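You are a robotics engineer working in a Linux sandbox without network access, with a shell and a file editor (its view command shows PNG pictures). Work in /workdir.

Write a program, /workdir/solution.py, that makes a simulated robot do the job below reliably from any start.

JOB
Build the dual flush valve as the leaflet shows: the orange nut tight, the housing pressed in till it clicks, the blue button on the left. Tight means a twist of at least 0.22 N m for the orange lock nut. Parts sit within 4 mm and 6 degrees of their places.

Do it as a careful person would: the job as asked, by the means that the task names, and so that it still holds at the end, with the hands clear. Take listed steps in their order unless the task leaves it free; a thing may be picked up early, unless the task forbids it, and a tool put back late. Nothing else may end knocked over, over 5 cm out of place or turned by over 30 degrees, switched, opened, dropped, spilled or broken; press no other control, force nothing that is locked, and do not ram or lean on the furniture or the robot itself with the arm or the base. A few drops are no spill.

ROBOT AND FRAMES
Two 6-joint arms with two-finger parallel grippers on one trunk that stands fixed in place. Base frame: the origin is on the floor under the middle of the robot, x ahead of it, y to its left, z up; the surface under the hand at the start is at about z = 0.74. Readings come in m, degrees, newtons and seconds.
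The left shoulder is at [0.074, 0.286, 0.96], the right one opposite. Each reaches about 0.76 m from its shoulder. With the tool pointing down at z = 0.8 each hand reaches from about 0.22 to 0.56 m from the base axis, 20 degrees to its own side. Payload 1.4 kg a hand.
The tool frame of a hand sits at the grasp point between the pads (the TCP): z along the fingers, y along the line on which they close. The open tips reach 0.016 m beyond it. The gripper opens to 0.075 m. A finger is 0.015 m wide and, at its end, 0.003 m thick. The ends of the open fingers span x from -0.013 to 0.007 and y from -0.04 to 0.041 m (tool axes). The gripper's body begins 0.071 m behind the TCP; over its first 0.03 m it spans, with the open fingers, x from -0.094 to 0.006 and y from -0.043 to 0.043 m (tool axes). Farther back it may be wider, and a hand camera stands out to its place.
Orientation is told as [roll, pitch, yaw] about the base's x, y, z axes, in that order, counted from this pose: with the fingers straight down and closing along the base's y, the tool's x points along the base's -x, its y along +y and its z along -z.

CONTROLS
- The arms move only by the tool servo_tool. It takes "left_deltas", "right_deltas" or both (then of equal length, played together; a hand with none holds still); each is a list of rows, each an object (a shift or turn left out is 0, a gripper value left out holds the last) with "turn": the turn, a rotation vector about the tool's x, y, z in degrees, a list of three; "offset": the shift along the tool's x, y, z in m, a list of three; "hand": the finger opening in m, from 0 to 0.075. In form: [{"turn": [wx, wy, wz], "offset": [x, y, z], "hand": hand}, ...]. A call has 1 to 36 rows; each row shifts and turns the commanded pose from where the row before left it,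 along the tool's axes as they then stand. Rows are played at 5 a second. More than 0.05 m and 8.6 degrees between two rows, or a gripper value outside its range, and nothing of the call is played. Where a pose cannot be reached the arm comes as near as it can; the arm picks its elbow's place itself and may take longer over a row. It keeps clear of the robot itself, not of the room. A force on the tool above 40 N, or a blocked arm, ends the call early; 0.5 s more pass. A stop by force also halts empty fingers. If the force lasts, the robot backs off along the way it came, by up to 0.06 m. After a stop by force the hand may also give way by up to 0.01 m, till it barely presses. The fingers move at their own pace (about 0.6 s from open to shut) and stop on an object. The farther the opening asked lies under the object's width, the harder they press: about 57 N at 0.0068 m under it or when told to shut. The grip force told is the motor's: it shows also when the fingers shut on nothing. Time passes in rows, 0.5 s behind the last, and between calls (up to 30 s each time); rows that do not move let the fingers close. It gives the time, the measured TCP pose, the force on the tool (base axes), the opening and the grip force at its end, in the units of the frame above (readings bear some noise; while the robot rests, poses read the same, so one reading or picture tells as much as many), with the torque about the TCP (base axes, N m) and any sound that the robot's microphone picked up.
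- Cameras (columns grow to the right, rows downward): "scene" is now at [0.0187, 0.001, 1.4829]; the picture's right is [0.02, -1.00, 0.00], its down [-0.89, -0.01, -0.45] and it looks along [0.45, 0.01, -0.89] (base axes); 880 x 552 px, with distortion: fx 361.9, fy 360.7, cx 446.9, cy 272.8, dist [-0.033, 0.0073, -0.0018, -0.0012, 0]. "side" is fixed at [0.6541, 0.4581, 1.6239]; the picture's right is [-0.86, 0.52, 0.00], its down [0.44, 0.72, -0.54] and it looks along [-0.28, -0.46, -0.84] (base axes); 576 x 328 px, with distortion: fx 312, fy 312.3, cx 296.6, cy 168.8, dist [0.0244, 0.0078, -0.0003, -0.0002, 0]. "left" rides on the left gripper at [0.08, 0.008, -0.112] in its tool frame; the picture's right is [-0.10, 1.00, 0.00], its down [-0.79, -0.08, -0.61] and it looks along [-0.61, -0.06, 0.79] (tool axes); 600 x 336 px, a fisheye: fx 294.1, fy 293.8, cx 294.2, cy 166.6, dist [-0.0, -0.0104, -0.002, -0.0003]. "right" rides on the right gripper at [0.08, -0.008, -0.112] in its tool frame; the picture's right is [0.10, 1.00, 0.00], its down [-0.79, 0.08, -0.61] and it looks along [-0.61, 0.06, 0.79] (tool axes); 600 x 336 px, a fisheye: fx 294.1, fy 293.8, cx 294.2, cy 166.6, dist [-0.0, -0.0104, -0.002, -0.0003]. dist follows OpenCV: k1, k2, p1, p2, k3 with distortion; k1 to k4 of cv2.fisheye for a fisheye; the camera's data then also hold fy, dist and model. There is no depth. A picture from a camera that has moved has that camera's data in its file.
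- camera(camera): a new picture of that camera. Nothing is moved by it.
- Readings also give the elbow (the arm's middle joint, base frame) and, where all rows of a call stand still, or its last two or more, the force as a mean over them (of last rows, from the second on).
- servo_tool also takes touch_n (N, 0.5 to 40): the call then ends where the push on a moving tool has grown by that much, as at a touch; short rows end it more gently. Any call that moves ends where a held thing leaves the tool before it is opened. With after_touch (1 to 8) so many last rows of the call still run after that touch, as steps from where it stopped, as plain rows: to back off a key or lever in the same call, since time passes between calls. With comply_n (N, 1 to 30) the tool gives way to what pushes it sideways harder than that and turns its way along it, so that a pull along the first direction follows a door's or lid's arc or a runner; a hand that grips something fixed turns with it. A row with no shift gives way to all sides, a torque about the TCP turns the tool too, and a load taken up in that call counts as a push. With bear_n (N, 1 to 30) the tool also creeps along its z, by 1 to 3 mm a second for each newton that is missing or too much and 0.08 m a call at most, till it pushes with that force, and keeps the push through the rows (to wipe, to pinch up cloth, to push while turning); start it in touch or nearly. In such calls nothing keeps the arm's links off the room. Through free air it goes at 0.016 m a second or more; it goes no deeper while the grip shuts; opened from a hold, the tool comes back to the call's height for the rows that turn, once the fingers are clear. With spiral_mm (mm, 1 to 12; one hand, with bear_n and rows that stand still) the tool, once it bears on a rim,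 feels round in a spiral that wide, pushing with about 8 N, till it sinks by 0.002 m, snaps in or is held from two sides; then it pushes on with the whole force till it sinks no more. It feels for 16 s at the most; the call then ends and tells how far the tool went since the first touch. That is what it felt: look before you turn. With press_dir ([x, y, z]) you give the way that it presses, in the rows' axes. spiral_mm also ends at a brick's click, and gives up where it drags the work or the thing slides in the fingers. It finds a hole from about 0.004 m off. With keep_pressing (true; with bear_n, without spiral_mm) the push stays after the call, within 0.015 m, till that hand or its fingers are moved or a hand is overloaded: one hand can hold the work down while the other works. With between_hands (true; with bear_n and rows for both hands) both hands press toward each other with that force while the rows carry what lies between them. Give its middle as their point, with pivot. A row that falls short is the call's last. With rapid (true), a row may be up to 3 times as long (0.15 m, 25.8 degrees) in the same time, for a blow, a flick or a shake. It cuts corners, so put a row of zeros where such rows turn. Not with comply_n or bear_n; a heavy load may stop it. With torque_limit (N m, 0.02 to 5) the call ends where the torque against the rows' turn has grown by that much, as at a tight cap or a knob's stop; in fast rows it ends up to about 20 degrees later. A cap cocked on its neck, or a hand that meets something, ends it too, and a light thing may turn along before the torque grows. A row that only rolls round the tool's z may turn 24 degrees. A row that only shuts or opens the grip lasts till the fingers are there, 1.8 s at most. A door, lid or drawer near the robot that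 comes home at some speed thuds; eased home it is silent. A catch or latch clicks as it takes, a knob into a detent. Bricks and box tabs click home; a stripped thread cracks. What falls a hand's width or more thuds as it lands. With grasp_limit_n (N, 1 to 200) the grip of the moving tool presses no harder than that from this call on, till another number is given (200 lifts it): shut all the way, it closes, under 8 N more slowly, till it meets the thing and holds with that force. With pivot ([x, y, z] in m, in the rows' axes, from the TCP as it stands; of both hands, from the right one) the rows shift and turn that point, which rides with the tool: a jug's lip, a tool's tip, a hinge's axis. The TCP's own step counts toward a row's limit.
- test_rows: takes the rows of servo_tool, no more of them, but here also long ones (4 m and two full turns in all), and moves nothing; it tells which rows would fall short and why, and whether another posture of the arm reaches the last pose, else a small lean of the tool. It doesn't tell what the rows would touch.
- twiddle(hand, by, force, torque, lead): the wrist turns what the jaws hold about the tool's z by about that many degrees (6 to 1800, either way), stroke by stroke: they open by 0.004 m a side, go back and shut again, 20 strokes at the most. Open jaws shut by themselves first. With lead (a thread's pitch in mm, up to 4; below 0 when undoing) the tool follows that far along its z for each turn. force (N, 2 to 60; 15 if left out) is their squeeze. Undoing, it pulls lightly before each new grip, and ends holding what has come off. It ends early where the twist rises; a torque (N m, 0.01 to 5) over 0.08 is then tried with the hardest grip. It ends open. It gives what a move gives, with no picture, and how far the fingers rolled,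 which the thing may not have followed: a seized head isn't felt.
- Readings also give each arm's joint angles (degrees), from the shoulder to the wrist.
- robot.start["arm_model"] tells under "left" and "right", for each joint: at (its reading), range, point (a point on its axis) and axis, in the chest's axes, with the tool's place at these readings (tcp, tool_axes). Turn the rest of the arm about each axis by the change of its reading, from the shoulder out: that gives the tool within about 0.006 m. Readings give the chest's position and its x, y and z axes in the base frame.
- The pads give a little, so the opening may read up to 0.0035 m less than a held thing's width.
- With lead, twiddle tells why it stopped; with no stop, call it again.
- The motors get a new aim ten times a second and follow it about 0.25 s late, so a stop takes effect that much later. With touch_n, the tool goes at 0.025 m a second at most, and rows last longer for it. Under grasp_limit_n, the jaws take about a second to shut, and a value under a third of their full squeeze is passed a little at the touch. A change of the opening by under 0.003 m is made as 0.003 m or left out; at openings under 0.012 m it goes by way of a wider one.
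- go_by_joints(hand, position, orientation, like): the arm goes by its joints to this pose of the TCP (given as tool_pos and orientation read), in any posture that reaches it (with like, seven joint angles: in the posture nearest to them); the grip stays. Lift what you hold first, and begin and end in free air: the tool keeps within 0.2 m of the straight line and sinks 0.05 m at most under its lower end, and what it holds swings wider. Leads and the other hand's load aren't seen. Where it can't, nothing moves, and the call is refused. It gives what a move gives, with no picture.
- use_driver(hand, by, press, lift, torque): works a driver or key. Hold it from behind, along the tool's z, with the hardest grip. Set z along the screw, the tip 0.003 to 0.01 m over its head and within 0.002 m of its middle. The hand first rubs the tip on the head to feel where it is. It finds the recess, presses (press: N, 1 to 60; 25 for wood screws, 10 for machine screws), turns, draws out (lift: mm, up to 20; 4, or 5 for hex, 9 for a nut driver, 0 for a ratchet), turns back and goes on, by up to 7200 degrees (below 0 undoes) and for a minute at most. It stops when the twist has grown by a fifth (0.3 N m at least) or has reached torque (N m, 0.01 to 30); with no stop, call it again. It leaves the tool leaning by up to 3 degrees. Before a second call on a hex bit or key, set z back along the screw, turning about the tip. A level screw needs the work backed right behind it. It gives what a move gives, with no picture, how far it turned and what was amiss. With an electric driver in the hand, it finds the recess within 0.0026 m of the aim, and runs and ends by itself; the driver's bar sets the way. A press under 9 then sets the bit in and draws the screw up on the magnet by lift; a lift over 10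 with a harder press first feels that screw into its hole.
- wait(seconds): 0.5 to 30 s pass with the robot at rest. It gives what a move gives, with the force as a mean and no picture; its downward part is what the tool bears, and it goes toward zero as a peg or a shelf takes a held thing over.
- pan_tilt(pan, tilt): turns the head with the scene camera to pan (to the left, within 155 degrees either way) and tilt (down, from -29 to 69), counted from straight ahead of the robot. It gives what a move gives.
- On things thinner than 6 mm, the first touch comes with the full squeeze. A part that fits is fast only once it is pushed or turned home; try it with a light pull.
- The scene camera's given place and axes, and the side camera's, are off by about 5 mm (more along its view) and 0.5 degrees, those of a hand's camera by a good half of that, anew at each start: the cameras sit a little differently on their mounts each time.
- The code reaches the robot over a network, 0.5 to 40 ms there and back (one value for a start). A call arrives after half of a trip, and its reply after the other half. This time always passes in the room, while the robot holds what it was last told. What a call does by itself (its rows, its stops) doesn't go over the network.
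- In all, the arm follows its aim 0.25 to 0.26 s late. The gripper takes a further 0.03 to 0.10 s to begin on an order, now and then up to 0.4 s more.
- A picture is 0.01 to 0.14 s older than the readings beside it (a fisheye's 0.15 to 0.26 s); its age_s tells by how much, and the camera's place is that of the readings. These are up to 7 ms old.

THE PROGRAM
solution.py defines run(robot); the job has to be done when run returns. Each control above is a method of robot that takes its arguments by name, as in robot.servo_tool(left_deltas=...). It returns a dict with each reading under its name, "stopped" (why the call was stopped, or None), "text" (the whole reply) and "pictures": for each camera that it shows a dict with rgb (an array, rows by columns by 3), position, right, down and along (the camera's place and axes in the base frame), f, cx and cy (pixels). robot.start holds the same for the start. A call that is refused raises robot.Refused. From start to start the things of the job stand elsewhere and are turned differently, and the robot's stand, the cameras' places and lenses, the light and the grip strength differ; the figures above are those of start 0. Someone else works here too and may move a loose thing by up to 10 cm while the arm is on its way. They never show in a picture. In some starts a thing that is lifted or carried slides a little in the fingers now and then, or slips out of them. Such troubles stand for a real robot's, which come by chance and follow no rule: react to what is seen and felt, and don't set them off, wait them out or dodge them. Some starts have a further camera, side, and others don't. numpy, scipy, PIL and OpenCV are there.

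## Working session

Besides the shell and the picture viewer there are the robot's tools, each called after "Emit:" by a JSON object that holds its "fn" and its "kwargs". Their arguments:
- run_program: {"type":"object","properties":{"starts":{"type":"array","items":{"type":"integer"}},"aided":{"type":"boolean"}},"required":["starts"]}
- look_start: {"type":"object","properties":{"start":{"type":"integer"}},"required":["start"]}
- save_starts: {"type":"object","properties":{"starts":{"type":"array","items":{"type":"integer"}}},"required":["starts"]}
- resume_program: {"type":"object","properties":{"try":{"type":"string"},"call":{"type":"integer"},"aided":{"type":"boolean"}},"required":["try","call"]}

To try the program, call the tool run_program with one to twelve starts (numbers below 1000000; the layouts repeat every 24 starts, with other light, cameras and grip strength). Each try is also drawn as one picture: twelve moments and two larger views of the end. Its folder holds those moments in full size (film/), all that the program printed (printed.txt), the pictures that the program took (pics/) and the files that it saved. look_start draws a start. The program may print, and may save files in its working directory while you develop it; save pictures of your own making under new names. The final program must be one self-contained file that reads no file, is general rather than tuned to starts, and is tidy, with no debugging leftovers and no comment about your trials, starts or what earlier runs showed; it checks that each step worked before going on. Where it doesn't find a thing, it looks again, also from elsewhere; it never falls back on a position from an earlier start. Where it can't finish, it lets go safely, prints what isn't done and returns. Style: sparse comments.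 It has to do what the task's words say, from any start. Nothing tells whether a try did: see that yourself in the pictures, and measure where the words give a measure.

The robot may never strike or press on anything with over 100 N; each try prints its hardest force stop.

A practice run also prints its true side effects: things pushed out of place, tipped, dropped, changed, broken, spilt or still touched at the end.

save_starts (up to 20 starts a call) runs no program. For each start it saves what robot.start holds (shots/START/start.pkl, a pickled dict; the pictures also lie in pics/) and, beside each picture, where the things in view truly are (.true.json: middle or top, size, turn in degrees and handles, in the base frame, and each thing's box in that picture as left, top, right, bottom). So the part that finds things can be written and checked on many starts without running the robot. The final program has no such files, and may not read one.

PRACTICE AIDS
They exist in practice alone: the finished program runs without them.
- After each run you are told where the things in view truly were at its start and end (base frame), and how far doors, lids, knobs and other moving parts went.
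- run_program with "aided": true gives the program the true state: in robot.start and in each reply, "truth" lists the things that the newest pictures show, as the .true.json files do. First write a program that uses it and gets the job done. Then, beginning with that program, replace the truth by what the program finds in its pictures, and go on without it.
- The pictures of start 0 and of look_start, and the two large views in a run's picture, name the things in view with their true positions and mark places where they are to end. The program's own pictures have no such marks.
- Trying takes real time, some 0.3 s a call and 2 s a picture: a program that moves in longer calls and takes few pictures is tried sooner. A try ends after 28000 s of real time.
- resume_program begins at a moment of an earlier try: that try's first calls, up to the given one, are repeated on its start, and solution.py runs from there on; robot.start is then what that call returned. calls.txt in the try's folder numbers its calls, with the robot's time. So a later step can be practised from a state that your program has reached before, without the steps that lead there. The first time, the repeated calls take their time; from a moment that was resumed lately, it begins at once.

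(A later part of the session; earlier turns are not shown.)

```bash
cd /workdir && cat src/i_job.py src/j_run.py
```

```text
# ---------------------------------------------------------------- setting parts

LIGHT_PUSH = 6
RETRIES = np.array([(0, 0, 0), (0, 0, 0), (0.9, 0.5, 0), (-0.9, 0.5, 0), (0, -1, 0)]) * MM


class Fitter(Eyes):
    """Takes parts and puts them in their places."""

    def lose(self, part):
        if part.parent in self.arms:
            part.parent.held = None
        if part.pressed:
            part.attach(self.scene.outlet, part.pose)
        else:
            part.parent = None

    def fetch(self, part):
        scene = self.scene
        self.locate([part], part)
        if not part.parent:
            raise Trouble("it was not found")
        plan = plan_setting(scene, part) or plan_setting(scene, part, 1.0)
        if not plan and scene.threaded(part):
            plan = plan_grasp(scene, part, [part.pose], 10 * MM, 0.6)
        plan = plan or plan_grasp(scene, part, list(islice(berths(scene, part), 8)), HOVER, 1.0)
        if not plan:
            self.lose(part)
            raise Trouble("there is no way to grip it")
        self.pick(part, *plan)

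    def pick(self, part, arm, tool, width):
        hold, lift = inv(part.pose) @ tool, arm.headroom(tool, 110 * MM)
        top = apply(part.pose, part.shape.skin)[:, 2].max() - (tool @ CONTACT)[2, 3]
        arm.opening = min(width + TAKE_GAP, OPEN)
        self.go(arm, raised(tool, lift))
        for height in (min(top + 18 * MM, 50 * MM), 1.5 * MM, None):
            if self.look([arm], {part: lying_spread(part)}, [part]):
                self.lose(part)
                raise Trouble("it is not where it was")
            tool = steady(part, hold, tool)
            if height:
                arm.glide(raised(tool, height), HERE)
        arm.settle(tool @ CONTACT, CONTACT, within(1.2, 1.0, 2.5, 8 if part.symmetry == ROUND else 2.5))
        arm.set_fingers(0, 8, grasp_limit_n=part.squeeze)
        if not 0.6 * width < arm.width < width + 3 * MM:
            raise Trouble("the fingers missed it")
        arm.held = part
        part.attach(arm, part.pose)
        part.local[1, 3] -= (part.local @ pose((hold @ CONTACT)[:3, 3]))[1, 3]
        if not self.scene.threaded(part):
            arm.rise(lift)
        self.watch(part, [arm], True)

    def watch(self, part, arms, doubt=False):
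        """Looks at a held part and, with both cameras, at its guides."""
        arm = part.parent
        if arm.width < 5 * MM:
            raise Trouble("it has slipped out")
        free = {part: held_spread(part)}
        if len(arms) > 1:
            free.update({guide: seated_spread(guide) for guide in part.guides if not part.pressed})
        if part in self.look(arms, free, free if doubt else ()):
            raise Misfit("it cannot be made out in the fingers")

    def observe(self, part, tools):
        """Brings the other hand's camera to where it sees the part meet its guides."""
        scene, arm, observer = self.scene, part.parent, part.parent.other
        place = tools[0] @ part.local
        rim = part.shape.skin[part.shape.skin[:, 2] < 12 * MM]
        points = apply(place, np.vstack([rim, rim - 14 * MM * UP]))
        screens = [(gripper_solid(round(arm.width / MM)), inv(tools[0]))]
        screens += [(p.shape, inv(p.pose)) for p in self.parts if p.parent and p is not part and p not in part.guides]
        own = unit((place[:3, 3] - (tools[0] @ arm.mount)[:3, 3])[:2])

        def cost(eye, azimuth):
            hidden = np.any([s.hides(apply(t, eye), apply(t, points), MM) for s, t in screens], axis=0).mean()
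            ray = place[:3, 3] - eye
            return 3 * hidden + 3 * (heading(azimuth)[:2] @ own) ** 2 + 8 * np.linalg.norm(ray) + 2 * (unit(ray)[2] + 0.5) ** 2

        observer.opening = OPEN
        around, space = Space(scene, observer), Space(scene, observer)
        postures = [arm.q] + [q for q in (arm.solve(tool, 0) for tool in tools) if q is not None]
        around.rival = np.vstack([Space.outline(arm, q, OPEN) for q in postures])
        for distances in ((0.21, 0.25, 0.3), (0.35, 0.42)):
            for q in islice(viewpoint(around, place[:3, 3], distances, (45, 55, 65, 75), cost), 8):
                path = space.route(q)
                if path is not None:
                    return observer.follow(path)
        return self.park(observer)

    def present(self, part):
        """Carries the held part over its guides, and gives the turn of it that suits the arm."""
        arm, mouth = part.parent, self.scene.mouth(part)
        if self.scene.threaded(part):
            self.observe(part, [arm.pose, raised(arm.pose, part.bottom - part.level), raised(arm.pose, HOVER)])
            self.watch(part, self.arms, True)
            return max(spins(part, HERE), key=lambda spin: (mouth @ spin)[:3, 0] @ part.pose[:3, 0])
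        depth = part.entry - part.bottom - part.drop
        tool = plan_hold(Space(self.scene, arm, False), part, raised(mouth, -depth), depth + 20 * MM)
        if tool is None:
            raise Misfit("it cannot be set in as it is held")
        tools = [raised(tool, depth), tool, raised(tool, arm.headroom(tool, depth + HOVER))]
        spin = inv(mouth) @ tools[0] @ part.local
        self.go(arm, tools[2])
        self.observe(part, tools)
        return spin

    def align(self, part, track, gate):
        """Brings the part just over a gate, on the line along which the shoulder alone will lower it."""
        arm = part.parent
        weights = within(part.play, 2, 2, yaw_play(part))
        for looks in range(8):
            self.watch(part, self.arms, looks == 0)
            down = arm.jacobian(part.local[:3, 3])[:3, 1]
            weights[:2, 2] = -down[:2] / down[2] * weights[0, 0]
            goal = pose(down / down[2] * 5 * MM) @ track(gate)
            above = part.pose[2, 3] - goal[2, 3]
            if arm.miss(goal, part.local, weights) < 1 + 0.12 * looks:
                break
            if above > 6 * MM:
                arm.glide(raised(goal, 1 * MM if above < 22 * MM else 14 * MM), part.local)
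            if above < 22 * MM:
                arm.settle(goal, part.local, 1.25 * weights)

    def plunge(self, part, gate):
        """Lowers the part into a gate by the shoulder alone, so that no other joint jerks."""
        arm = part.parent
        for _ in range(2):
            sink = (part.level - gate + 4 * MM) / -arm.jacobian(part.local[:3, 3])[2, 1]
            if sink > 0.25 * DEG:
                aims = np.tile(arm.aim, (4, 1))
                aims[:, 1] = max(arm.aim[1], arm.q[1] + arm.lags[1, 1]) + np.linspace(0, sink, 4)
                arm.command(aims)

    def drive(self, part, track, floor, hardest):
        """Slides the part down its track to this height, pushing harder while it sticks."""
        arm, push, gained = part.parent, 0, 0
        for _ in range(30):
            before = part.level
            if before < floor + 0.5 * MM or push > hardest or "snap" in arm.heard:
                break
            step = 9 * MM if gained > 0.5 and not part.snug and before > floor + 11 * MM else 3.5 * MM
            arm.glide(track(before - step), part.local, 4 * MM, push, rest=2)
            gained = (before - part.level) / step
            push = push + 3 if gained < 0.35 else max(push - 3 * (gained > 0.9 and not part.snug), 0)
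        arm.relax()

    def thread(self, part, track, gate, floor):
        """Takes the part through a gate and on toward floor."""
        for offset in RETRIES:
            self.align(part, lambda level: pose(offset) @ track(level), gate)
            self.plunge(part, gate)
            self.drive(part, track, floor, LIGHT_PUSH)
            self.watch(part, self.arms, True)
            centred = np.linalg.norm((part.pose - self.scene.mouth(part))[:2, 3]) < 1.3 * MM
            if part.level < gate - (0.8 if part.snug and centred else 2.5) * MM:
                return
            part.parent.glide(track(gate + 8 * MM), part.local)
        raise Misfit("it does not go in")

    def press(self, part, track):
        """Sends a push fit home."""
        for hardest, slack in ((18, 1.3 * MM), (30, 3 * MM)):
            self.drive(part, track, part.bottom - 14 * MM, hardest)
            self.watch(part, self.arms, True)
            if "snap" in part.parent.heard or part.level < part.bottom + slack:
                part.pressed = True
                return
        raise Misfit("it does not go home")

    def centre(self, part, track):
        arm, weights = part.parent, within(1, 4, 1.5, 2 * yaw_play(part))
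        for _ in range(3):
            goal = track(part.level)
            if arm.miss(goal, part.local, weights) > 1:
                arm.glide(goal, part.local)
                arm.settle(goal, part.local, weights, 3)
                self.watch(part, self.arms)

    def insert(self, part):
        def track(level):
            return self.scene.course(part, level) @ spin

        spin = self.present(part)
        part.parent.heard = ""
        for gate, floor in zip(part.gates, np.r_[part.gates[1:] + 7 * MM, part.bottom + part.drop]):
            if part.level > gate - 1.5 * MM:
                self.thread(part, track, gate, floor)
            elif part.level > floor + 1.5 * MM and not part.snug:
                self.drive(part, track, floor, LIGHT_PUSH + 3)
        if part.snug and not part.pressed:
            self.press(part, track)
        if not part.drop:
            self.centre(part, track)

    def let_go(self, part, parent, lift):
        arm = part.parent
        space, width = Space(self.scene, arm, False), max(arm.width, part.grips[0][1] * MM)
        gaps = [gap for gap in (18 * MM, 12 * MM) if space.clearance(arm.q, width + gap, False) > 2 * MM]
        arm.held = None
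        part.attach(parent, part.pose)
        arm.set_fingers(width + max(gaps + [GIVE_GAP]))
        arm.rise(lift)

    def release(self, part):
        """Lets the part go on its guides, and looks how far down it has come to rest."""
        def trial(level):
            part.attach(scene.outlet, raised(seat, level - part.bottom))
            return trust(scene.fit(pictures, {part: seated_spread(part, 0.7)}), part) + 0.04 * (level == part.bottom), level

        scene = self.scene
        seat = scene.course(part, part.bottom)
        off = np.clip(gap(part.pose, seat)[:2], -2 * part.sway[0] * MM, 2 * part.sway[0] * MM)
        seat = upright(seat[:3, 3] + (*off, 0), yaw_of(part.pose))
        levels = np.arange(part.bottom, part.bottom + max(part.level - part.bottom + 1.5 * MM, MM), 4 * MM)
        self.let_go(part, scene.outlet, min(part.entry - part.bottom + HOVER, 100 * MM))
        pictures = self.shoot(self.arms)
        trial(max(map(trial, levels))[1])
        free = {part: seated_spread(part, 0.5), **{guide: seated_spread(guide) for guide in part.guides if part.drop}}
        if part in self.digest(pictures, free, free):
            self.lose(part)
        elif abs(part.level - part.bottom) < 2.2 * MM:
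            part.attach(scene.outlet, raised(part.pose, part.bottom - part.level))

    def set_aside(self, part):
        """Puts the held part down on a free spot of the board."""
        scene, arm = self.scene, part.parent
        arm.rise(HOVER)
        space = Space(scene, arm, False)
        tools = (plan_hold(space, part, place, HOVER) for place in berths(scene, part))
        tool = next((tool for tool in tools if tool is not None), None)
        if tool is None:
            tool = anyhow(space, part, free_spots(scene, part))
        place = tool @ part.local
        self.go(arm, raised(tool, HOVER))
        self.look([arm], {part: held_spread(part)}, [part])
        arm.glide(raised(place, 5 * MM), part.local)
        arm.settle(raised(place, 5 * MM), part.local, within(3, 2, 0.8, 5))
        self.drive(part, lambda level: raised(place, level + BOARD_Z - place[2, 3]), place[2, 3] - BOARD_Z - 2 * MM, 0)
        self.let_go(part, scene.board, 80 * MM)
        part.local = level(part.shape, part.local)


def anyhow(space, part, spots):
    """A plain pose of the tool that lays the part down, however it is held."""
    arm = space.arm
    for spot, tilt in product(spots, np.radians([20, 40, 0])):
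        turn = attitude(np.arctan2(spot[1] - 0.3 * SIDE[arm.hand], spot[0]), tilt)
        skin = apply(pose(r=turn) @ part.local, part.shape.skin)
        tool = pose(spot - (*skin[:, :2].mean(0), skin[:, 2].min()), turn)
        if fits(space, tool, arm.width, min(arm.width + GIVE_GAP, OPEN), HOVER, 0.6) is not None:
            return tool
    raise Trouble("there is no place to put it down")


def yaw_play(part):
    return 20 if part.symmetry == ROUND else np.degrees(part.play * MM / part.shape.skin[:, 1].max()) * 1.2


def steady(part, hold, tool):
    """The tool's pose for this hold on the part, leaving out any turn of a round part about its axis."""
    if part.symmetry != ROUND:
        return part.pose @ hold
    return part.pose @ upright((0, 0, 0), yaw_of(inv(part.pose) @ tool @ inv(hold))) @ hold
# ---------------------------------------------------------------- the job

NUT_WIDTH, PITCH, NUT_HOME = 57.4 * MM, 2 * MM, 23.9 * MM
TIGHT, ENOUGH = 0.42, 0.3
TWIST_PER_TURN = 0.04 / DEG


class Job(Fitter):
    def sweep(self, nut):
        """Arm, tilt and the first and last azimuth of the longest stroke with which the nut can be turned."""
        plans, azimuths = [], np.radians(np.arange(150, -151, -10))
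        for arm, tilt in product(self.arms, np.radians([40, 46, 52])):
            space, run = Space(self.scene, arm, False, {nut: None}), []
            for azimuth in azimuths:
                q = arm.solve(nut_hold(nut, azimuth, tilt), 2)
                free = q is not None and awkward(q) < 1.2 and min(space.clearance(q, w, False) for w in (NUT_WIDTH, OPEN)) > 1.5 * MM
                run = (run + [(azimuth, awkward(q))])[-13:] if free else []
                if len(run) > 3:
                    plans.append((np.mean(run, axis=0)[1] - 0.2 * len(run), arm, tilt, run[0][0], azimuth))
        if not plans:
            raise Trouble("there is no room to turn it")
        return min(plans, key=lambda plan: plan[0])[1:]

    def swing(self, nut, arm, tilt, azimuth):
        """Takes the open fingers round to this azimuth, measures the nut's height and puts them on it."""
        arm.opening = OPEN
        if np.linalg.norm(arm.pose[:3, 3] - nut.pose[:3, 3]) < 45 * MM:
            arm.glide(raised(arm.pose, 6 * MM), HERE, rest=0)
        else:
            self.go(arm, raised(nut_hold(nut, azimuth, tilt), arm.headroom(nut_hold(nut, azimuth, tilt), 100 * MM)))
            self.look([arm])
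        arm.glide(raised(nut_hold(nut, azimuth, tilt), 6 * MM) @ CONTACT, CONTACT)
        self.scene.loosen((0, 0), (0.3, 0.7))
        self.look([arm], {nut: spread(nut.pose, (0.2, 0.2, 1.0, 0, 0, 0), nut.pose[:3, 3])})
        arm.glide(nut_hold(nut, azimuth, tilt), HERE)
        arm.settle(nut_hold(nut, azimuth, tilt) @ CONTACT, CONTACT, within(2, 1.3, 3, 8), 4)

    def stroke(self, nut, arm, angle, squeeze, idle):
        """Turns the nut clockwise, near its end in small steps; gives the twists met beyond the idle ones."""
        arm.set_fingers(0, 8, grasp_limit_n=squeeze)
        if abs(arm.width - NUT_WIDTH) > 4 * MM:
            raise Trouble("the fingers missed it")
        frame, turned, twists = inv(arm.pose) @ nut.pose, 0, [0]
        while turned < angle - DEG and not is_tight(twists):
            near = nut.level < NUT_HOME + 1.8 * MM or twists[-1] > 0.15
            step = np.clip((TIGHT - twists[-1]) / TWIST_PER_TURN + DEG, 3 * DEG, 10 * DEG) if near else angle / 2
            turned = min(turned + step, angle)
            arm.glide(nut.pose @ upright((0, 0, 0), -turned), frame, push=2 if squeeze > 12 else 1, rest=2)
            twists.append(arm.torque[2] - np.median(idle or arm.torque[2]))
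            if twists[-1] < 0.12:
                idle.append(arm.torque[2])
        arm.relax()
        arm.set_fingers(OPEN, 5)
        nut.attach(self.scene.outlet, raised(nut.pose, -PITCH * turned / (2 * np.pi)))
        return twists

    def back_off(self, nut, arm, tilt, azimuth):
        """Turns a nut that binds a little way back."""
        self.swing(nut, arm, tilt, azimuth)
        arm.set_fingers(0, 8, grasp_limit_n=28)
        arm.glide(nut.pose @ upright((0, 0, 0), 35 * DEG), inv(arm.pose) @ nut.pose)
        arm.set_fingers(OPEN)

    def tighten(self, nut, _):
        arm, tilt, first, last = self.sweep(nut)
        idle, levels = [], []
        for _ in range(int(20 * 120 * DEG / (first - last)) + 15):
            self.swing(nut, arm, tilt, first)
            levels.append(nut.level)
            slow = len(levels) > 4 and levels[-5] - levels[-1] < PITCH * (first - last) / np.pi
            twists = self.stroke(nut, arm, first - last, 28 if slow or nut.level < NUT_HOME + 1.8 * MM else 14, idle)
            if is_tight(twists) and nut.level < NUT_HOME + 2.5 * MM:
                arm.rise(110 * MM)
                print("The nut is tight: %.2f N m beyond the idle twist." % max(twists))
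                return
            if is_tight(twists):
                self.back_off(nut, arm, tilt, last)
        raise Trouble("it does not get tight")

    def install(self, part, attempt):
        scene = self.scene
        allowed = min(2.4 + 0.3 * attempt, 3.6) * MM

        def seated():
            on_outlet = part.parent and part.parent is not scene.board and part.parent not in self.arms
            return on_outlet and scene.misplaced(part) < allowed and part.pressed == part.snug

        if not seated() and part.parent not in self.arms:
            self.locate([part], part)
            if not seated():
                self.fetch(part)
        if not seated():
            self.insert(part)
            self.release(part)
        if not seated():
            raise Trouble("it is not in its place")

    def recover(self, part, regrip):
        """Brings both hands into a clear state."""
        for arm in self.arms:
            if arm.held and arm.width < 5 * MM:
                self.lose(arm.held)
            if not arm.held:
                if arm.opening < 5 * MM:
                    arm.set_fingers(arm.width + TAKE_GAP)
                if arm.pose[2, 3] < BOARD_Z + 0.22:
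                    arm.rise(70 * MM)
        if regrip and part.parent in self.arms:
            if self.scene.threaded(part):
                self.release(part)
            else:
                self.set_aside(part)

    def persist(self, step, part, tries):
        for attempt in range(tries):
            try:
                return step(part, attempt)
            except Trouble as trouble:
                print("The %s: %s." % (part.name, trouble))
                regrip = isinstance(trouble, Misfit) or attempt % 3 == 2 or attempt == tries - 1
            for _ in range(3):
                with suppress(Trouble):
                    self.recover(part, regrip)
                    break
        raise Trouble("the %s could not be finished" % part.name)

    def build(self, todo):
        nut, _, _, bridge, housing, *buttons = self.parts[5:]
        for _ in range(3):
            with suppress(Trouble):
                self.calibrate()
                self.locate(self.parts)
                break
        for part in self.parts:
            self.persist(self.install, part, 9)
            if part is nut:
                self.persist(self.tighten, nut, 4)
            if part is housing:
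                bridge.attach(housing, raised(housing.pose, bridge.bottom - housing.bottom))
            if part in buttons:
                part.attach(housing, part.pose)
            todo.remove(part.name)
        todo.append("centring of the top")
        self.persist(self.install, housing, 5)
        todo.pop()


def nut_hold(nut, azimuth, tilt):
    """The tool's pose on the nut's rim, with the fingertips above the sockets."""
    return pose((*nut.pose[:2, 3], BOARD_Z + max(nut.level + 16 * MM, 46.5 * MM)), attitude(azimuth, tilt)) @ inv(CONTACT)


def is_tight(twists):
    return twists[-1] >= TIGHT or (len(twists) > 4 and min(twists[-4:]) > ENOUGH)


def run(robot):
    job = Job(robot)
    todo = [part.name for part in job.parts]
    try:
        job.build(todo)
        print("The valve is built.")
    except Trouble as trouble:
        print("Stopped: %s. Not done: %s." % (trouble, ", ".join(todo)))
    for arm in job.arms + job.arms:
        with suppress(Trouble):
            job.park(arm)
```

```bash
cd /workdir && cat dev/debug.py dev/build.py dev/fake.py dev/t3.py dev/t2.py dev/vis.py dev/ov.py dev/lg.sh dev/lc.sh dev/m5.py
```

```text
import pickle as _pk, time as _time, traceback as _tb, os as _os, base64 as _b64
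np.set_printoptions(precision=2,suppress=True,linewidth=220)
_LOG=[]; _REC=[]; _S={'n':0,'job':None,'truth':{},'depth':0,'clock':0}
_TN={'red valve seal':'red seal','green valve float':'green float','blue valve float':'blue float','float cage':'cage','orange lock nut':'orange nut','valve bridge':'bridge','blue push button':'blue button','green push button':'green button','bridge leg':'leg','flush valve outlet':'outlet'}
def log(*a):
    with open('log.txt','a') as f: f.write('%4d %4.0fs '%(_S['n'],_S['clock'])+' '.join(str(x) for x in a)+'\n')
def _mm(v): return np.asarray(v)/np.array([MM]*3+[DEG]*3)[:len(v)]
class _Proxy:
    def __init__(s,r): s._r=r; s.start=r.start; s.Refused=r.Refused
    def __getattr__(s,k):
        f=getattr(s._r,k)
        def g(**kw):
            r=f(**kw); _S['n']+=1;
            if k=='go_by_joints': log('RESET',kw['hand'])
            _S['clock']=r.get('clock',_S['clock']); t=r.get('text','')
            extra=[l for l in t.split('\n') if l and not l.startswith(('clock','left_','right_','chest','head pan','left joints allow','right joints allow'))]
            if k!='camera' and (r.get('stopped') or extra): log('REPLY',r.get('stopped'),' / '.join(extra)[:400])
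            if k=='camera' and r.get('truth'): _S['truth']=r['truth']
            return r
        return g
def _wrap(cls,name,after=None,before=None):
    f=getattr(cls,name)
    def g(self,*a,**k):
        if before: before(self,*a,**k)
        r=f(self,*a,**k)
        if after: after(self,r,*a,**k)
        return r
    setattr(cls,name,g)
def _rel(p):
    t=inv(_S['job'].scene.outlet.pose)@p.pose
    return np.r_[t[:3,3]/MM,t[:2,2]/DEG,yaw_of(t)/DEG].round(1)
def _true(p):
    T=_S['truth']; o=[t for t in T if 'outlet' in t['name']]
    c=[t for t in T if _TN.get(t['name'],t['name']) in p.name]
    if not o or not c: return ''
    e=apply(inv(_S['job'].scene.outlet.pose)@p.pose,p.shape.middle)/MM
    v=[((np.array(t['centre'])-(*o[0]['centre'][:2],BOARD_Z))/MM,t) for t in c]; v,t=min(v,key=lambda x:np.linalg.norm(x[0]-e))
    return 'true mid %s tilt %s yaw %s err %s'%(v.round(0),t['tilt'],t['yaw'],(e-v).round(1))
def _overlay(fit):
    ims=[]
    for pic in dict.fromkeys(t.picture for t in fit.terms):
        ts=[t for t in fit.terms if t.picture is pic]; sc=3
        im=cv2.resize((255*(np.asarray(pic.data['rgb'])/255.)**.7).astype(np.uint8),None,fx=sc,fy=sc,interpolation=cv2.INTER_CUBIC)
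        for k,t in enumerate(ts):
            if t.sample(fit.x):
                for u,v in t.pixels[::2]: cv2.circle(im,(int(((u+.5)*sc-.5)*16),int(((v+.5)*sc-.5)*16)),10,[(0,255,255),(255,0,255),(255,255,0),(0,255,0)][k%4],-1,cv2.LINE_AA,4)
        t=ts[min(2,len(ts)-1)]; u,v=pic.project(apply(t.place(fit.x),t.shape.middle)); w,h=240,200
        u=int(np.clip(u-w/2,0,600-w))*sc; v=int(np.clip(v-h/2,0,336-h))*sc
        ims.append(im[v:v+h*sc,u:u+w*sc][::-1,::-1])
    cv2.imwrite('o%04d.jpg'%_S['n'],np.hstack(ims)[...,::-1])
def _fit(self,fit,pictures,free=None,**k):
    free=free or {}
    log('  fit',''.join(p.arm.hand[0] for p in pictures),' '.join('%s %d/%.2f'%(getattr(t,'name',n)[:9],fit.count(t),fit.backing(t)) for t,n in zip([self.board,self.outlet,*free],'BO'+'x'*12)),'z %.1f'%np.linalg.norm(fit.z[:18]),'zp %.1f'%np.linalg.norm(fit.z[18:]))
    if free: _overlay(fit)
def _acc(self,r,fit):
    for t in fit.poses:
        if isinstance(t,Part): log('      ',t.name,_rel(t),_true(t))
    _REC.append(('fit',_S['n'],[(t.picture.data if _KEEP else None,t.picture.arm.hand,t.picture.arm.q.copy(),t.picture.width) for t in fit.terms if t.thing is self.board],_state(_S['job'])))
_KEEP=False
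_wrap(Scene,'fit',_fit); _wrap(Scene,'accept',_acc)
_wrap(Scene,'fit_mount',lambda s,r,a,p:log('mount',a.hand,r,_mm(gap(a.mount,a.told_mount))))
def _cmd(a,r,*x,**k):
    _REC.append(('cmd',_S['n'],a.hand,a.aim.copy(),a.q.copy(),a.force,a.torque,a.width))
_wrap(Arm,'command',_cmd)
_wrap(Arm,'glide',lambda a,r,goal,frame,*x,**k:log('  glide',a.hand,'miss',_mm(gap(a.pose@frame,goal)).round(1),_rel(a.held) if a.held else '','F',a.force,'push',x[1] if len(x)>1 else k.get('push','')))
_wrap(Arm,'settle',lambda a,r,goal,frame,w,*x,**k:log('  settle',_S['n']-_S['n0'],'%.1f'%a.miss(goal,frame,w),_mm(gap(a.pose@frame,goal)).round(1)),lambda *a,**k:_S.update(n0=_S['n']))
_wrap(Arm,'set_fingers',lambda a,r,o,*x,**k:log('  fingers',a.hand,round(o/MM,1),'->',round(a.width/MM,1),r[a.hand+'_grasp_force']))
def _ident(j,r,p):
    for p in j.parts: log('   ',p.name,_rel(p) if p.parent else None)
_wrap(Eyes,'identify',_ident)
_search=search
def search(part,pictures,known,rests,*a,**k):
    t=_time.time(); r=_search(part,pictures,known,rests,*a,**k); log('  search',part.name,len(rests),'%.2f'%r[0],None if r[1] is None else (r[1][:3,3]/MM).round(0),'%.0fs'%(_time.time()-t)); return r
def _show(x):
    if isinstance(x,Part): return x.name
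    if isinstance(x,Arm): return x.hand
    if isinstance(x,float): return '%.4f'%x
    if isinstance(x,np.ndarray) and x.shape==(4,4): return '[%s az %.0f t %.0f]'%(x[:3,3].round(3),np.arctan2(-x[0,1],x[1,1])/DEG,np.arctan2(-x[2,0],-x[2,2])/DEG)
    return ''
for _n,_f in list(vars(Job).items()):
    if callable(_f) and _n not in('watch','__init__'): _wrap(Job,_n,None,lambda j,*a,_n=_n,**k:log(_n.upper(),*map(_show,a)))
_wrap(Job,'plunge',lambda j,r,p,*a:log('  plunged',_rel(p),'F',p.parent.force))
_wrap(Job,'align',lambda j,r,p,s,*a:log('  aligned',_mm(gap(p.pose,j.scene.mouth(p)@s)).round(1)))
def _state(j):
    sc=j.scene; all_=sc.anchors
    return dict(state=sc.state.copy(),cov=sc.cov.copy(),arms=[dict(mount=a.mount,told_mount=a.told_mount,aim=a.aim,ordered=a.ordered,opening=a.opening,q_seen=a.q_seen,q=a.q,width=a.width,lags=a.lags.copy(),bias=a.bias) for a in sc.arms],
        parts=[(all_.index(p.parent) if p.parent else None,None if p.local is None else p.local.copy()) for p in sc.parts],n=_S['n'],extra={k:v for k,v in vars(j).items() if isinstance(v,(bool,int,float,str))})
def _restore(j,d):
    sc=j.scene; sc.state[:]=d['state']; sc.cov=d['cov']; j.lost=set(); _S['n']=d['n']; vars(j).update(d.get('extra',{}))
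    for a,x in zip(sc.arms,d['arms']): vars(a).update(x)
    for p,(i,l) in zip(sc.parts,d['parts']):
        p.parent,p.local=(None if i is None else sc.anchors[i]),l
        if i in(0,1): sc.arms[i].held=p
def _check(j,*a,**k): _pk.dump(_state(j),open('ck%04d.pkl'%_S['n'],'wb')); log('CHECKPOINT')
for _n in('install','insert','release'): _wrap(Job,_n,None,_check)
_init=Eyes.__init__
def _init2(self,robot): _init(self,robot); _S['job']=self
Eyes.__init__=_init2
_Tinit=Trouble.__init__
Trouble.__init__=lambda s,*a:(log('TROUBLE',*a),_Tinit(s,*a))[1]
_run=run; _CK=None; _main=None
def run(robot):
    robot=_Proxy(robot); t=_time.time()
    try:
        if _CK:
            robot.start={**robot.start,'pictures':{h:robot.camera(camera=h)['pictures'][h] for h in HANDS}}
            job=Job(robot); _restore(job,_pk.loads(_b64.b64decode(_CK))); _S['n']+=2; _main(job)
        elif _main: _main(Job(robot))
        else: _run(robot)
    except Exception:
        log(_tb.format_exc()); print(_tb.format_exc()[-400:])
    log('END real %.0fs'%(_time.time()-t)); _pk.dump(_REC,open('rec.pkl','wb'))
import sys,glob,base64
parts=[open(f).read().rstrip('\n') for f in sorted(glob.glob('/workdir/src/[a-z]_*.py'))]
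for f in sys.argv[1:]:
    parts.append('_CK=%r'%base64.b64encode(open(f,'rb').read()).decode() if f.endswith('.pkl') else open(f).read().rstrip('\n'))
open('/workdir/solution.py','w').write('\n\n\n'.join(parts)+'\n')
"""Kinematic stand-in for dry runs."""
import pickle,numpy as np
class Fake:
    class Refused(Exception): pass
    def __init__(s,g,start):
        s.g=g; s.start=start; s.T={h:g['pose_read'](start,h) for h in g['HANDS']}; s.w={h:.075 for h in s.T}; s.n=0
        s.M={h:g['inv'](s.T[h])@g['Picture'](start['pictures'][h]).told for h in s.T}
    def reply(s):
        r={'stopped':None,'text':''}
        for h,T in s.T.items():
            r[h+'_tool_pos']=T[:3,3]; r[h+'_orientation']=s.g['Rotation'].from_matrix(T[:3,:3]@s.g['DOWN']).as_euler('xyz',degrees=True)
            r[h+'_grip_width']=s.w[h]; r[h+'_contact_force']=r[h+'_wrist_torque']=[0,0,0]
        return r
    def servo_tool(s,**k):
        s.n+=1
        for h in s.T:
            for r in k.get(h+'_deltas',[]):
                assert np.linalg.norm(r.get('offset',0))<.05 and np.linalg.norm(r.get('turn',0))<8.6
                s.T[h]=s.T[h]@s.g['pose'](r.get('offset',(0,0,0)),s.g['rot'](np.radians(r.get('turn',(0,0,0))))); s.w[h]=r.get('hand',s.w[h])
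        return s.reply()
    def camera(s,camera):
        c=s.T[camera]@s.M[camera]
        return {'pictures':{camera:{**s.start['pictures'][camera],'position':c[:3,3],'right':c[:3,0],'down':c[:3,1],'along':c[:3,2]}}}
exec(open('/workdir/dev/vis.py').read())
from tools_truth import truth
NAMES={'red valve seal':'red seal','green valve float':'green float','blue valve float':'blue float','float cage':'cage','orange lock nut':'orange nut','valve bridge':'bridge','blue push button':'blue button','green push button':'green button'}
class R: pass
r=R(); r.start=pickle.load(open('shots/0/start.pkl','rb'))
for s in map(int,sys.argv[1:]):
    T=truth(s); sc=Scene(r); o=[t for t in T if 'outlet' in t['name']]; o=o[0]['centre'] if o else (.51,-.07)
    sc.state[-6:]=[o[0],o[1],0]*2; P={p.name:p for p in sc.parts}
    for t in T:
        p=P.get(NAMES.get(t['name'],t['name']))
        if p: p.attach(sc.board,upright((*t['centre'][:2],.74 if t['foot_top_z'][0]<.745 and t['tilt']<2 else .749),(t['yaw']+90)*DEG))
    for p,h in zip(sc.parts[6:8],HOLDERS): p.attach(sc.board,sc.board.pose@pose((h[0]*MM,h[1]*MM,0)))
    sc.parts=[p for p in sc.parts if p.parent]; out=[]; t0=time.time()
    for p in sc.parts:
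        goal=sc.outlet.pose@p.seat
        c,arm,tool,w=plan_grasp(sc,p,[raised(goal,p.drop)],p.entry+.03-p.seat[2,3]-p.drop)
        out.append(f"{p.name[:5]}:"+('NONE' if arm is None else f"{arm.hand[0]} {c:.1f} t{np.arccos(-tool[2,2])/DEG*np.sign(-tool[2,0]+1e-9):.0f}"))
        p.attach(sc.outlet,goal)
    print(s,o[:2],' | '.join(out),round(time.time()-t0))
exec(open('/workdir/dev/vis.py').read())
PARTS=[Part('orange lock nut',nut_shape(),'orange',ROUND),Part('red valve seal',seal_shape(),'red',ROUND),Part('green valve float',float_shape(20),'green',ROUND),Part('blue valve float',float_shape(30),'blue',ROUND),Part('blue push button',button_shape(6.5),'blue',4),Part('green push button',button_shape(3.5),'green',4),Part('valve bridge',bridge_shape(),'pale',2),Part('float cage',cage_shape(),'pale',ROUND),Part('button housing',housing_shape(),'pale',2),Part('overflow tube',tube_shape(),'grey',ROUND)]
store=pickle.load(open('dev/survey.pkl','rb'))
def pictures(s):
    pics=[]
    for data,cam,m in store[s][0]:
        p=Picture(data); p.camera=cam; p.mount=m; p.width=.075; pics.append(p)
    return pics
if __name__=='__main__':
  for s in map(int,sys.argv[1:]):
    _,o,T=store[s]; pics=pictures(s)
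    known=[(outlet_shape(),np.eye(4)),(board_shape(),np.eye(4))]+[(leg_shape(),pose((x*MM,y*MM,0))) for x,y in HOLDERS]
    print('start',s)
    for part in PARTS:
        t0=time.time(); sc,pl=search(part,pics,known,[(0,0,0)])
        if sc<.3 and "tube" in part.name: sc,pl=search(part,pics,known,[(0,93,0)])
        f=search(part,pics,known+[(Shape().tube(60,-20,100),pose(apply(pl,part.shape.middle)*(1,1,0)))],[(0,0,0)])[0] if part.symmetry!=2 or s in(0,5) else 0
        t=[t for t in T if t['name']==part.name]
        if pl is None: print('  ',part.name,'none'); continue
        e=(apply(pl,part.shape.middle)+(o[0],o[1],BOARD_Z)-t[0]['centre'])/MM if t else None
        print('  ',part.name[:12].ljust(12),'%.2f'%sc,e if e is None else e.round(0),'lean %.0f'%(lean_of(pl)/DEG),t[0]['tilt'] if t else '', 'yaw %.0f'%(wrap(yaw_of(pl)/DEG-90-t[0]['yaw'],360/part.symmetry)) if t and part.symmetry<9 else '','%.1fs'%(time.time()-t0),"false %.2f"%f)
        if sc>.2: known.append((part.shape,pl))
import sys,glob,pickle,json,time
sys.path+=['/workdir/dev','/workdir']
from mont import *
for _f in sorted(glob.glob('/workdir/src/[a-z]_*.py')): exec(compile(open(_f).read(),_f,'exec'))
np.set_printoptions(precision=2,suppress=True,linewidth=200)
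def draw(terms,x,sc=3,crop=None,gam=0.7):
    pic=terms[0].picture
    im=(255*(np.asarray(pic.data['rgb'])/255.)**gam).astype(np.uint8)
    im=cv2.resize(im,None,fx=sc,fy=sc,interpolation=cv2.INTER_CUBIC)
    for k,t in enumerate(terms):
        if not t.sample(x): continue
        for u,v in t.pixels: cv2.circle(im,(int(((u+.5)*sc-.5)*16),int(((v+.5)*sc-.5)*16)),int(9 if sc>2 else 6),[(0,255,255),(255,0,255),(255,255,0),(0,255,0)][k%4],-1,cv2.LINE_AA,4)
    if crop is not None:
        u,v,w,h=crop; u=int(np.clip(u-w//2,0,im.shape[1]/sc-w)*sc); v=int(np.clip(v-h//2,0,im.shape[0]/sc-h)*sc)
        im=im[v:v+int(h*sc),u:u+int(w*sc)]
    return im
def read_pose(r,h): return pose(r[h+'_tool_pos'],Rotation.from_euler('xyz',r[h+'_orientation'],degrees=True).as_matrix()@DOWN)
class DimTerm(Term):
    def __init__(s,pic,make,place,cols,dcols,**k):
        Term.__init__(s,pic,None,place,**k); s.make=make; s.cols=cols; s.dcols=dcols
    def sample(s,x):
        s.shape=s.make(x); n=Term.sample(s,x); s.eye=inv(s.place(x))[:3,3]
        if n:
            o=s.shape.outline(s.eye)[:,:3]; s.n=len(o); s.idx=np.linalg.norm(s.points[:,None]-o[None],axis=2).argmin(1)
        return n
    def slopes(s,x,basis):
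        J=np.zeros((len(s.points),basis.shape[1]))
        for j,b in enumerate(basis.T):
            i=np.flatnonzero(b)[0]
            if i in s.dcols:
                for e in (1e-3,-1e-3):
                    o=s.make(x+e*b).outline(s.eye)
                    if len(o)==s.n: break
                P=apply(s.place(x+e*b),o[s.idx,:3])
            elif i in s.cols: e=1e-3; P=apply(s.place(x+e*b),s.points)
            else: continue
            J[:,j]=((s.picture.project(P)-s.pixels)*s.normal).sum(1)/e
        return J
def mount0(h):
    s=SIDE[h]; u,_,vt=np.linalg.svd(np.array([[-.0974*s,-.7868,-.6095],[.9953,-.077*s,-.0598*s],[0,-.6124,.7906]]))
    return pose([.0799,.0079*s,-.1111],u@vt)
import sys,glob; sys.path+=['/workdir/dev']
from mont import *
run=sorted(glob.glob('/workdir/runs/'+sys.argv[1]+'*'))[0]; ims=[]
for n in sys.argv[2:]:
    im=cv2.imread(f'{run}/o{int(n):04d}.jpg')[...,::-1]
    for k in range(im.shape[1]//720):
        c=im[:,720*k:720*k+720].copy(); cv2.putText(c,n,(5,20),0,.7,(255,255,0),2); ims.append(c)
mont(ims,2 if len(ims)<=4 else 3 if len(ims)in(5,6,9) else 4,'/workdir/view/a.png',1 if len(ims)<=4 else .8 if len(ims)in(5,6,9) else .65)
#!/bin/bash
# lg.sh run [from] [to]
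awk -v a=${2:-0} -v b=${3:-99999} '($1+0>=a && $1+0<=b) || $1+0==0' $(ls -d /workdir/runs/$1* | head -1)/log.txt | grep -v "^  File\|^    \|CHECKP\|^$" | sed 's/  */ /g; s/\[ /[/g; s/\. /  /g; s/-0 /0 /g; s/  */ /g' | cut -c1-${W:-150}
#!/bin/bash
# compact log: lc.sh run from to
W=${W:-125} /workdir/dev/lg.sh $1 $2 $3 | grep -v "fit \|OBSERVE\|PRESENT\|INSERT\|ALIGN\|PLUNGE\|DRIVE\|INSTALL" | cut -d' ' -f2,4- | sed 's/glide \(left\|right\) miss/g/' | awk '!/^[0-9]* g /||/push [0-9]/' | sed 's/ g \[[^]]*\]/ g/; s/true mid/T/'
_drive=Job.drive
Job.drive=lambda j,p,s,floor,h:_drive(j,p,s,floor-(6*MM if floor<p.seat[2,3]+p.drop+MM and 'button'!=p.name[-6:] else 0),h)
def _set(p,seat,*gates):
    p.seat[2,3]=seat; p.gates=np.array(gates); p.entry=gates[0]
def _main(job):
    if not _CK: job.calibrate()
    P=job.parts
    for part in P[6:]:
        if part.parent is job.scene.outlet: continue
        if part is P[8]: z=(P[6].level+P[7].level)/2; _set(part,z+125.3*MM,z+136*MM)
        if part is P[9]: z=P[8].level; _set(part,z+3*MM,z+11*MM)
        if part in P[10:]: z=P[9].level; _set(part,z-16*MM,z+10*MM,z-2*MM)
        job.install(part)
        if _S['n']>520: break
```

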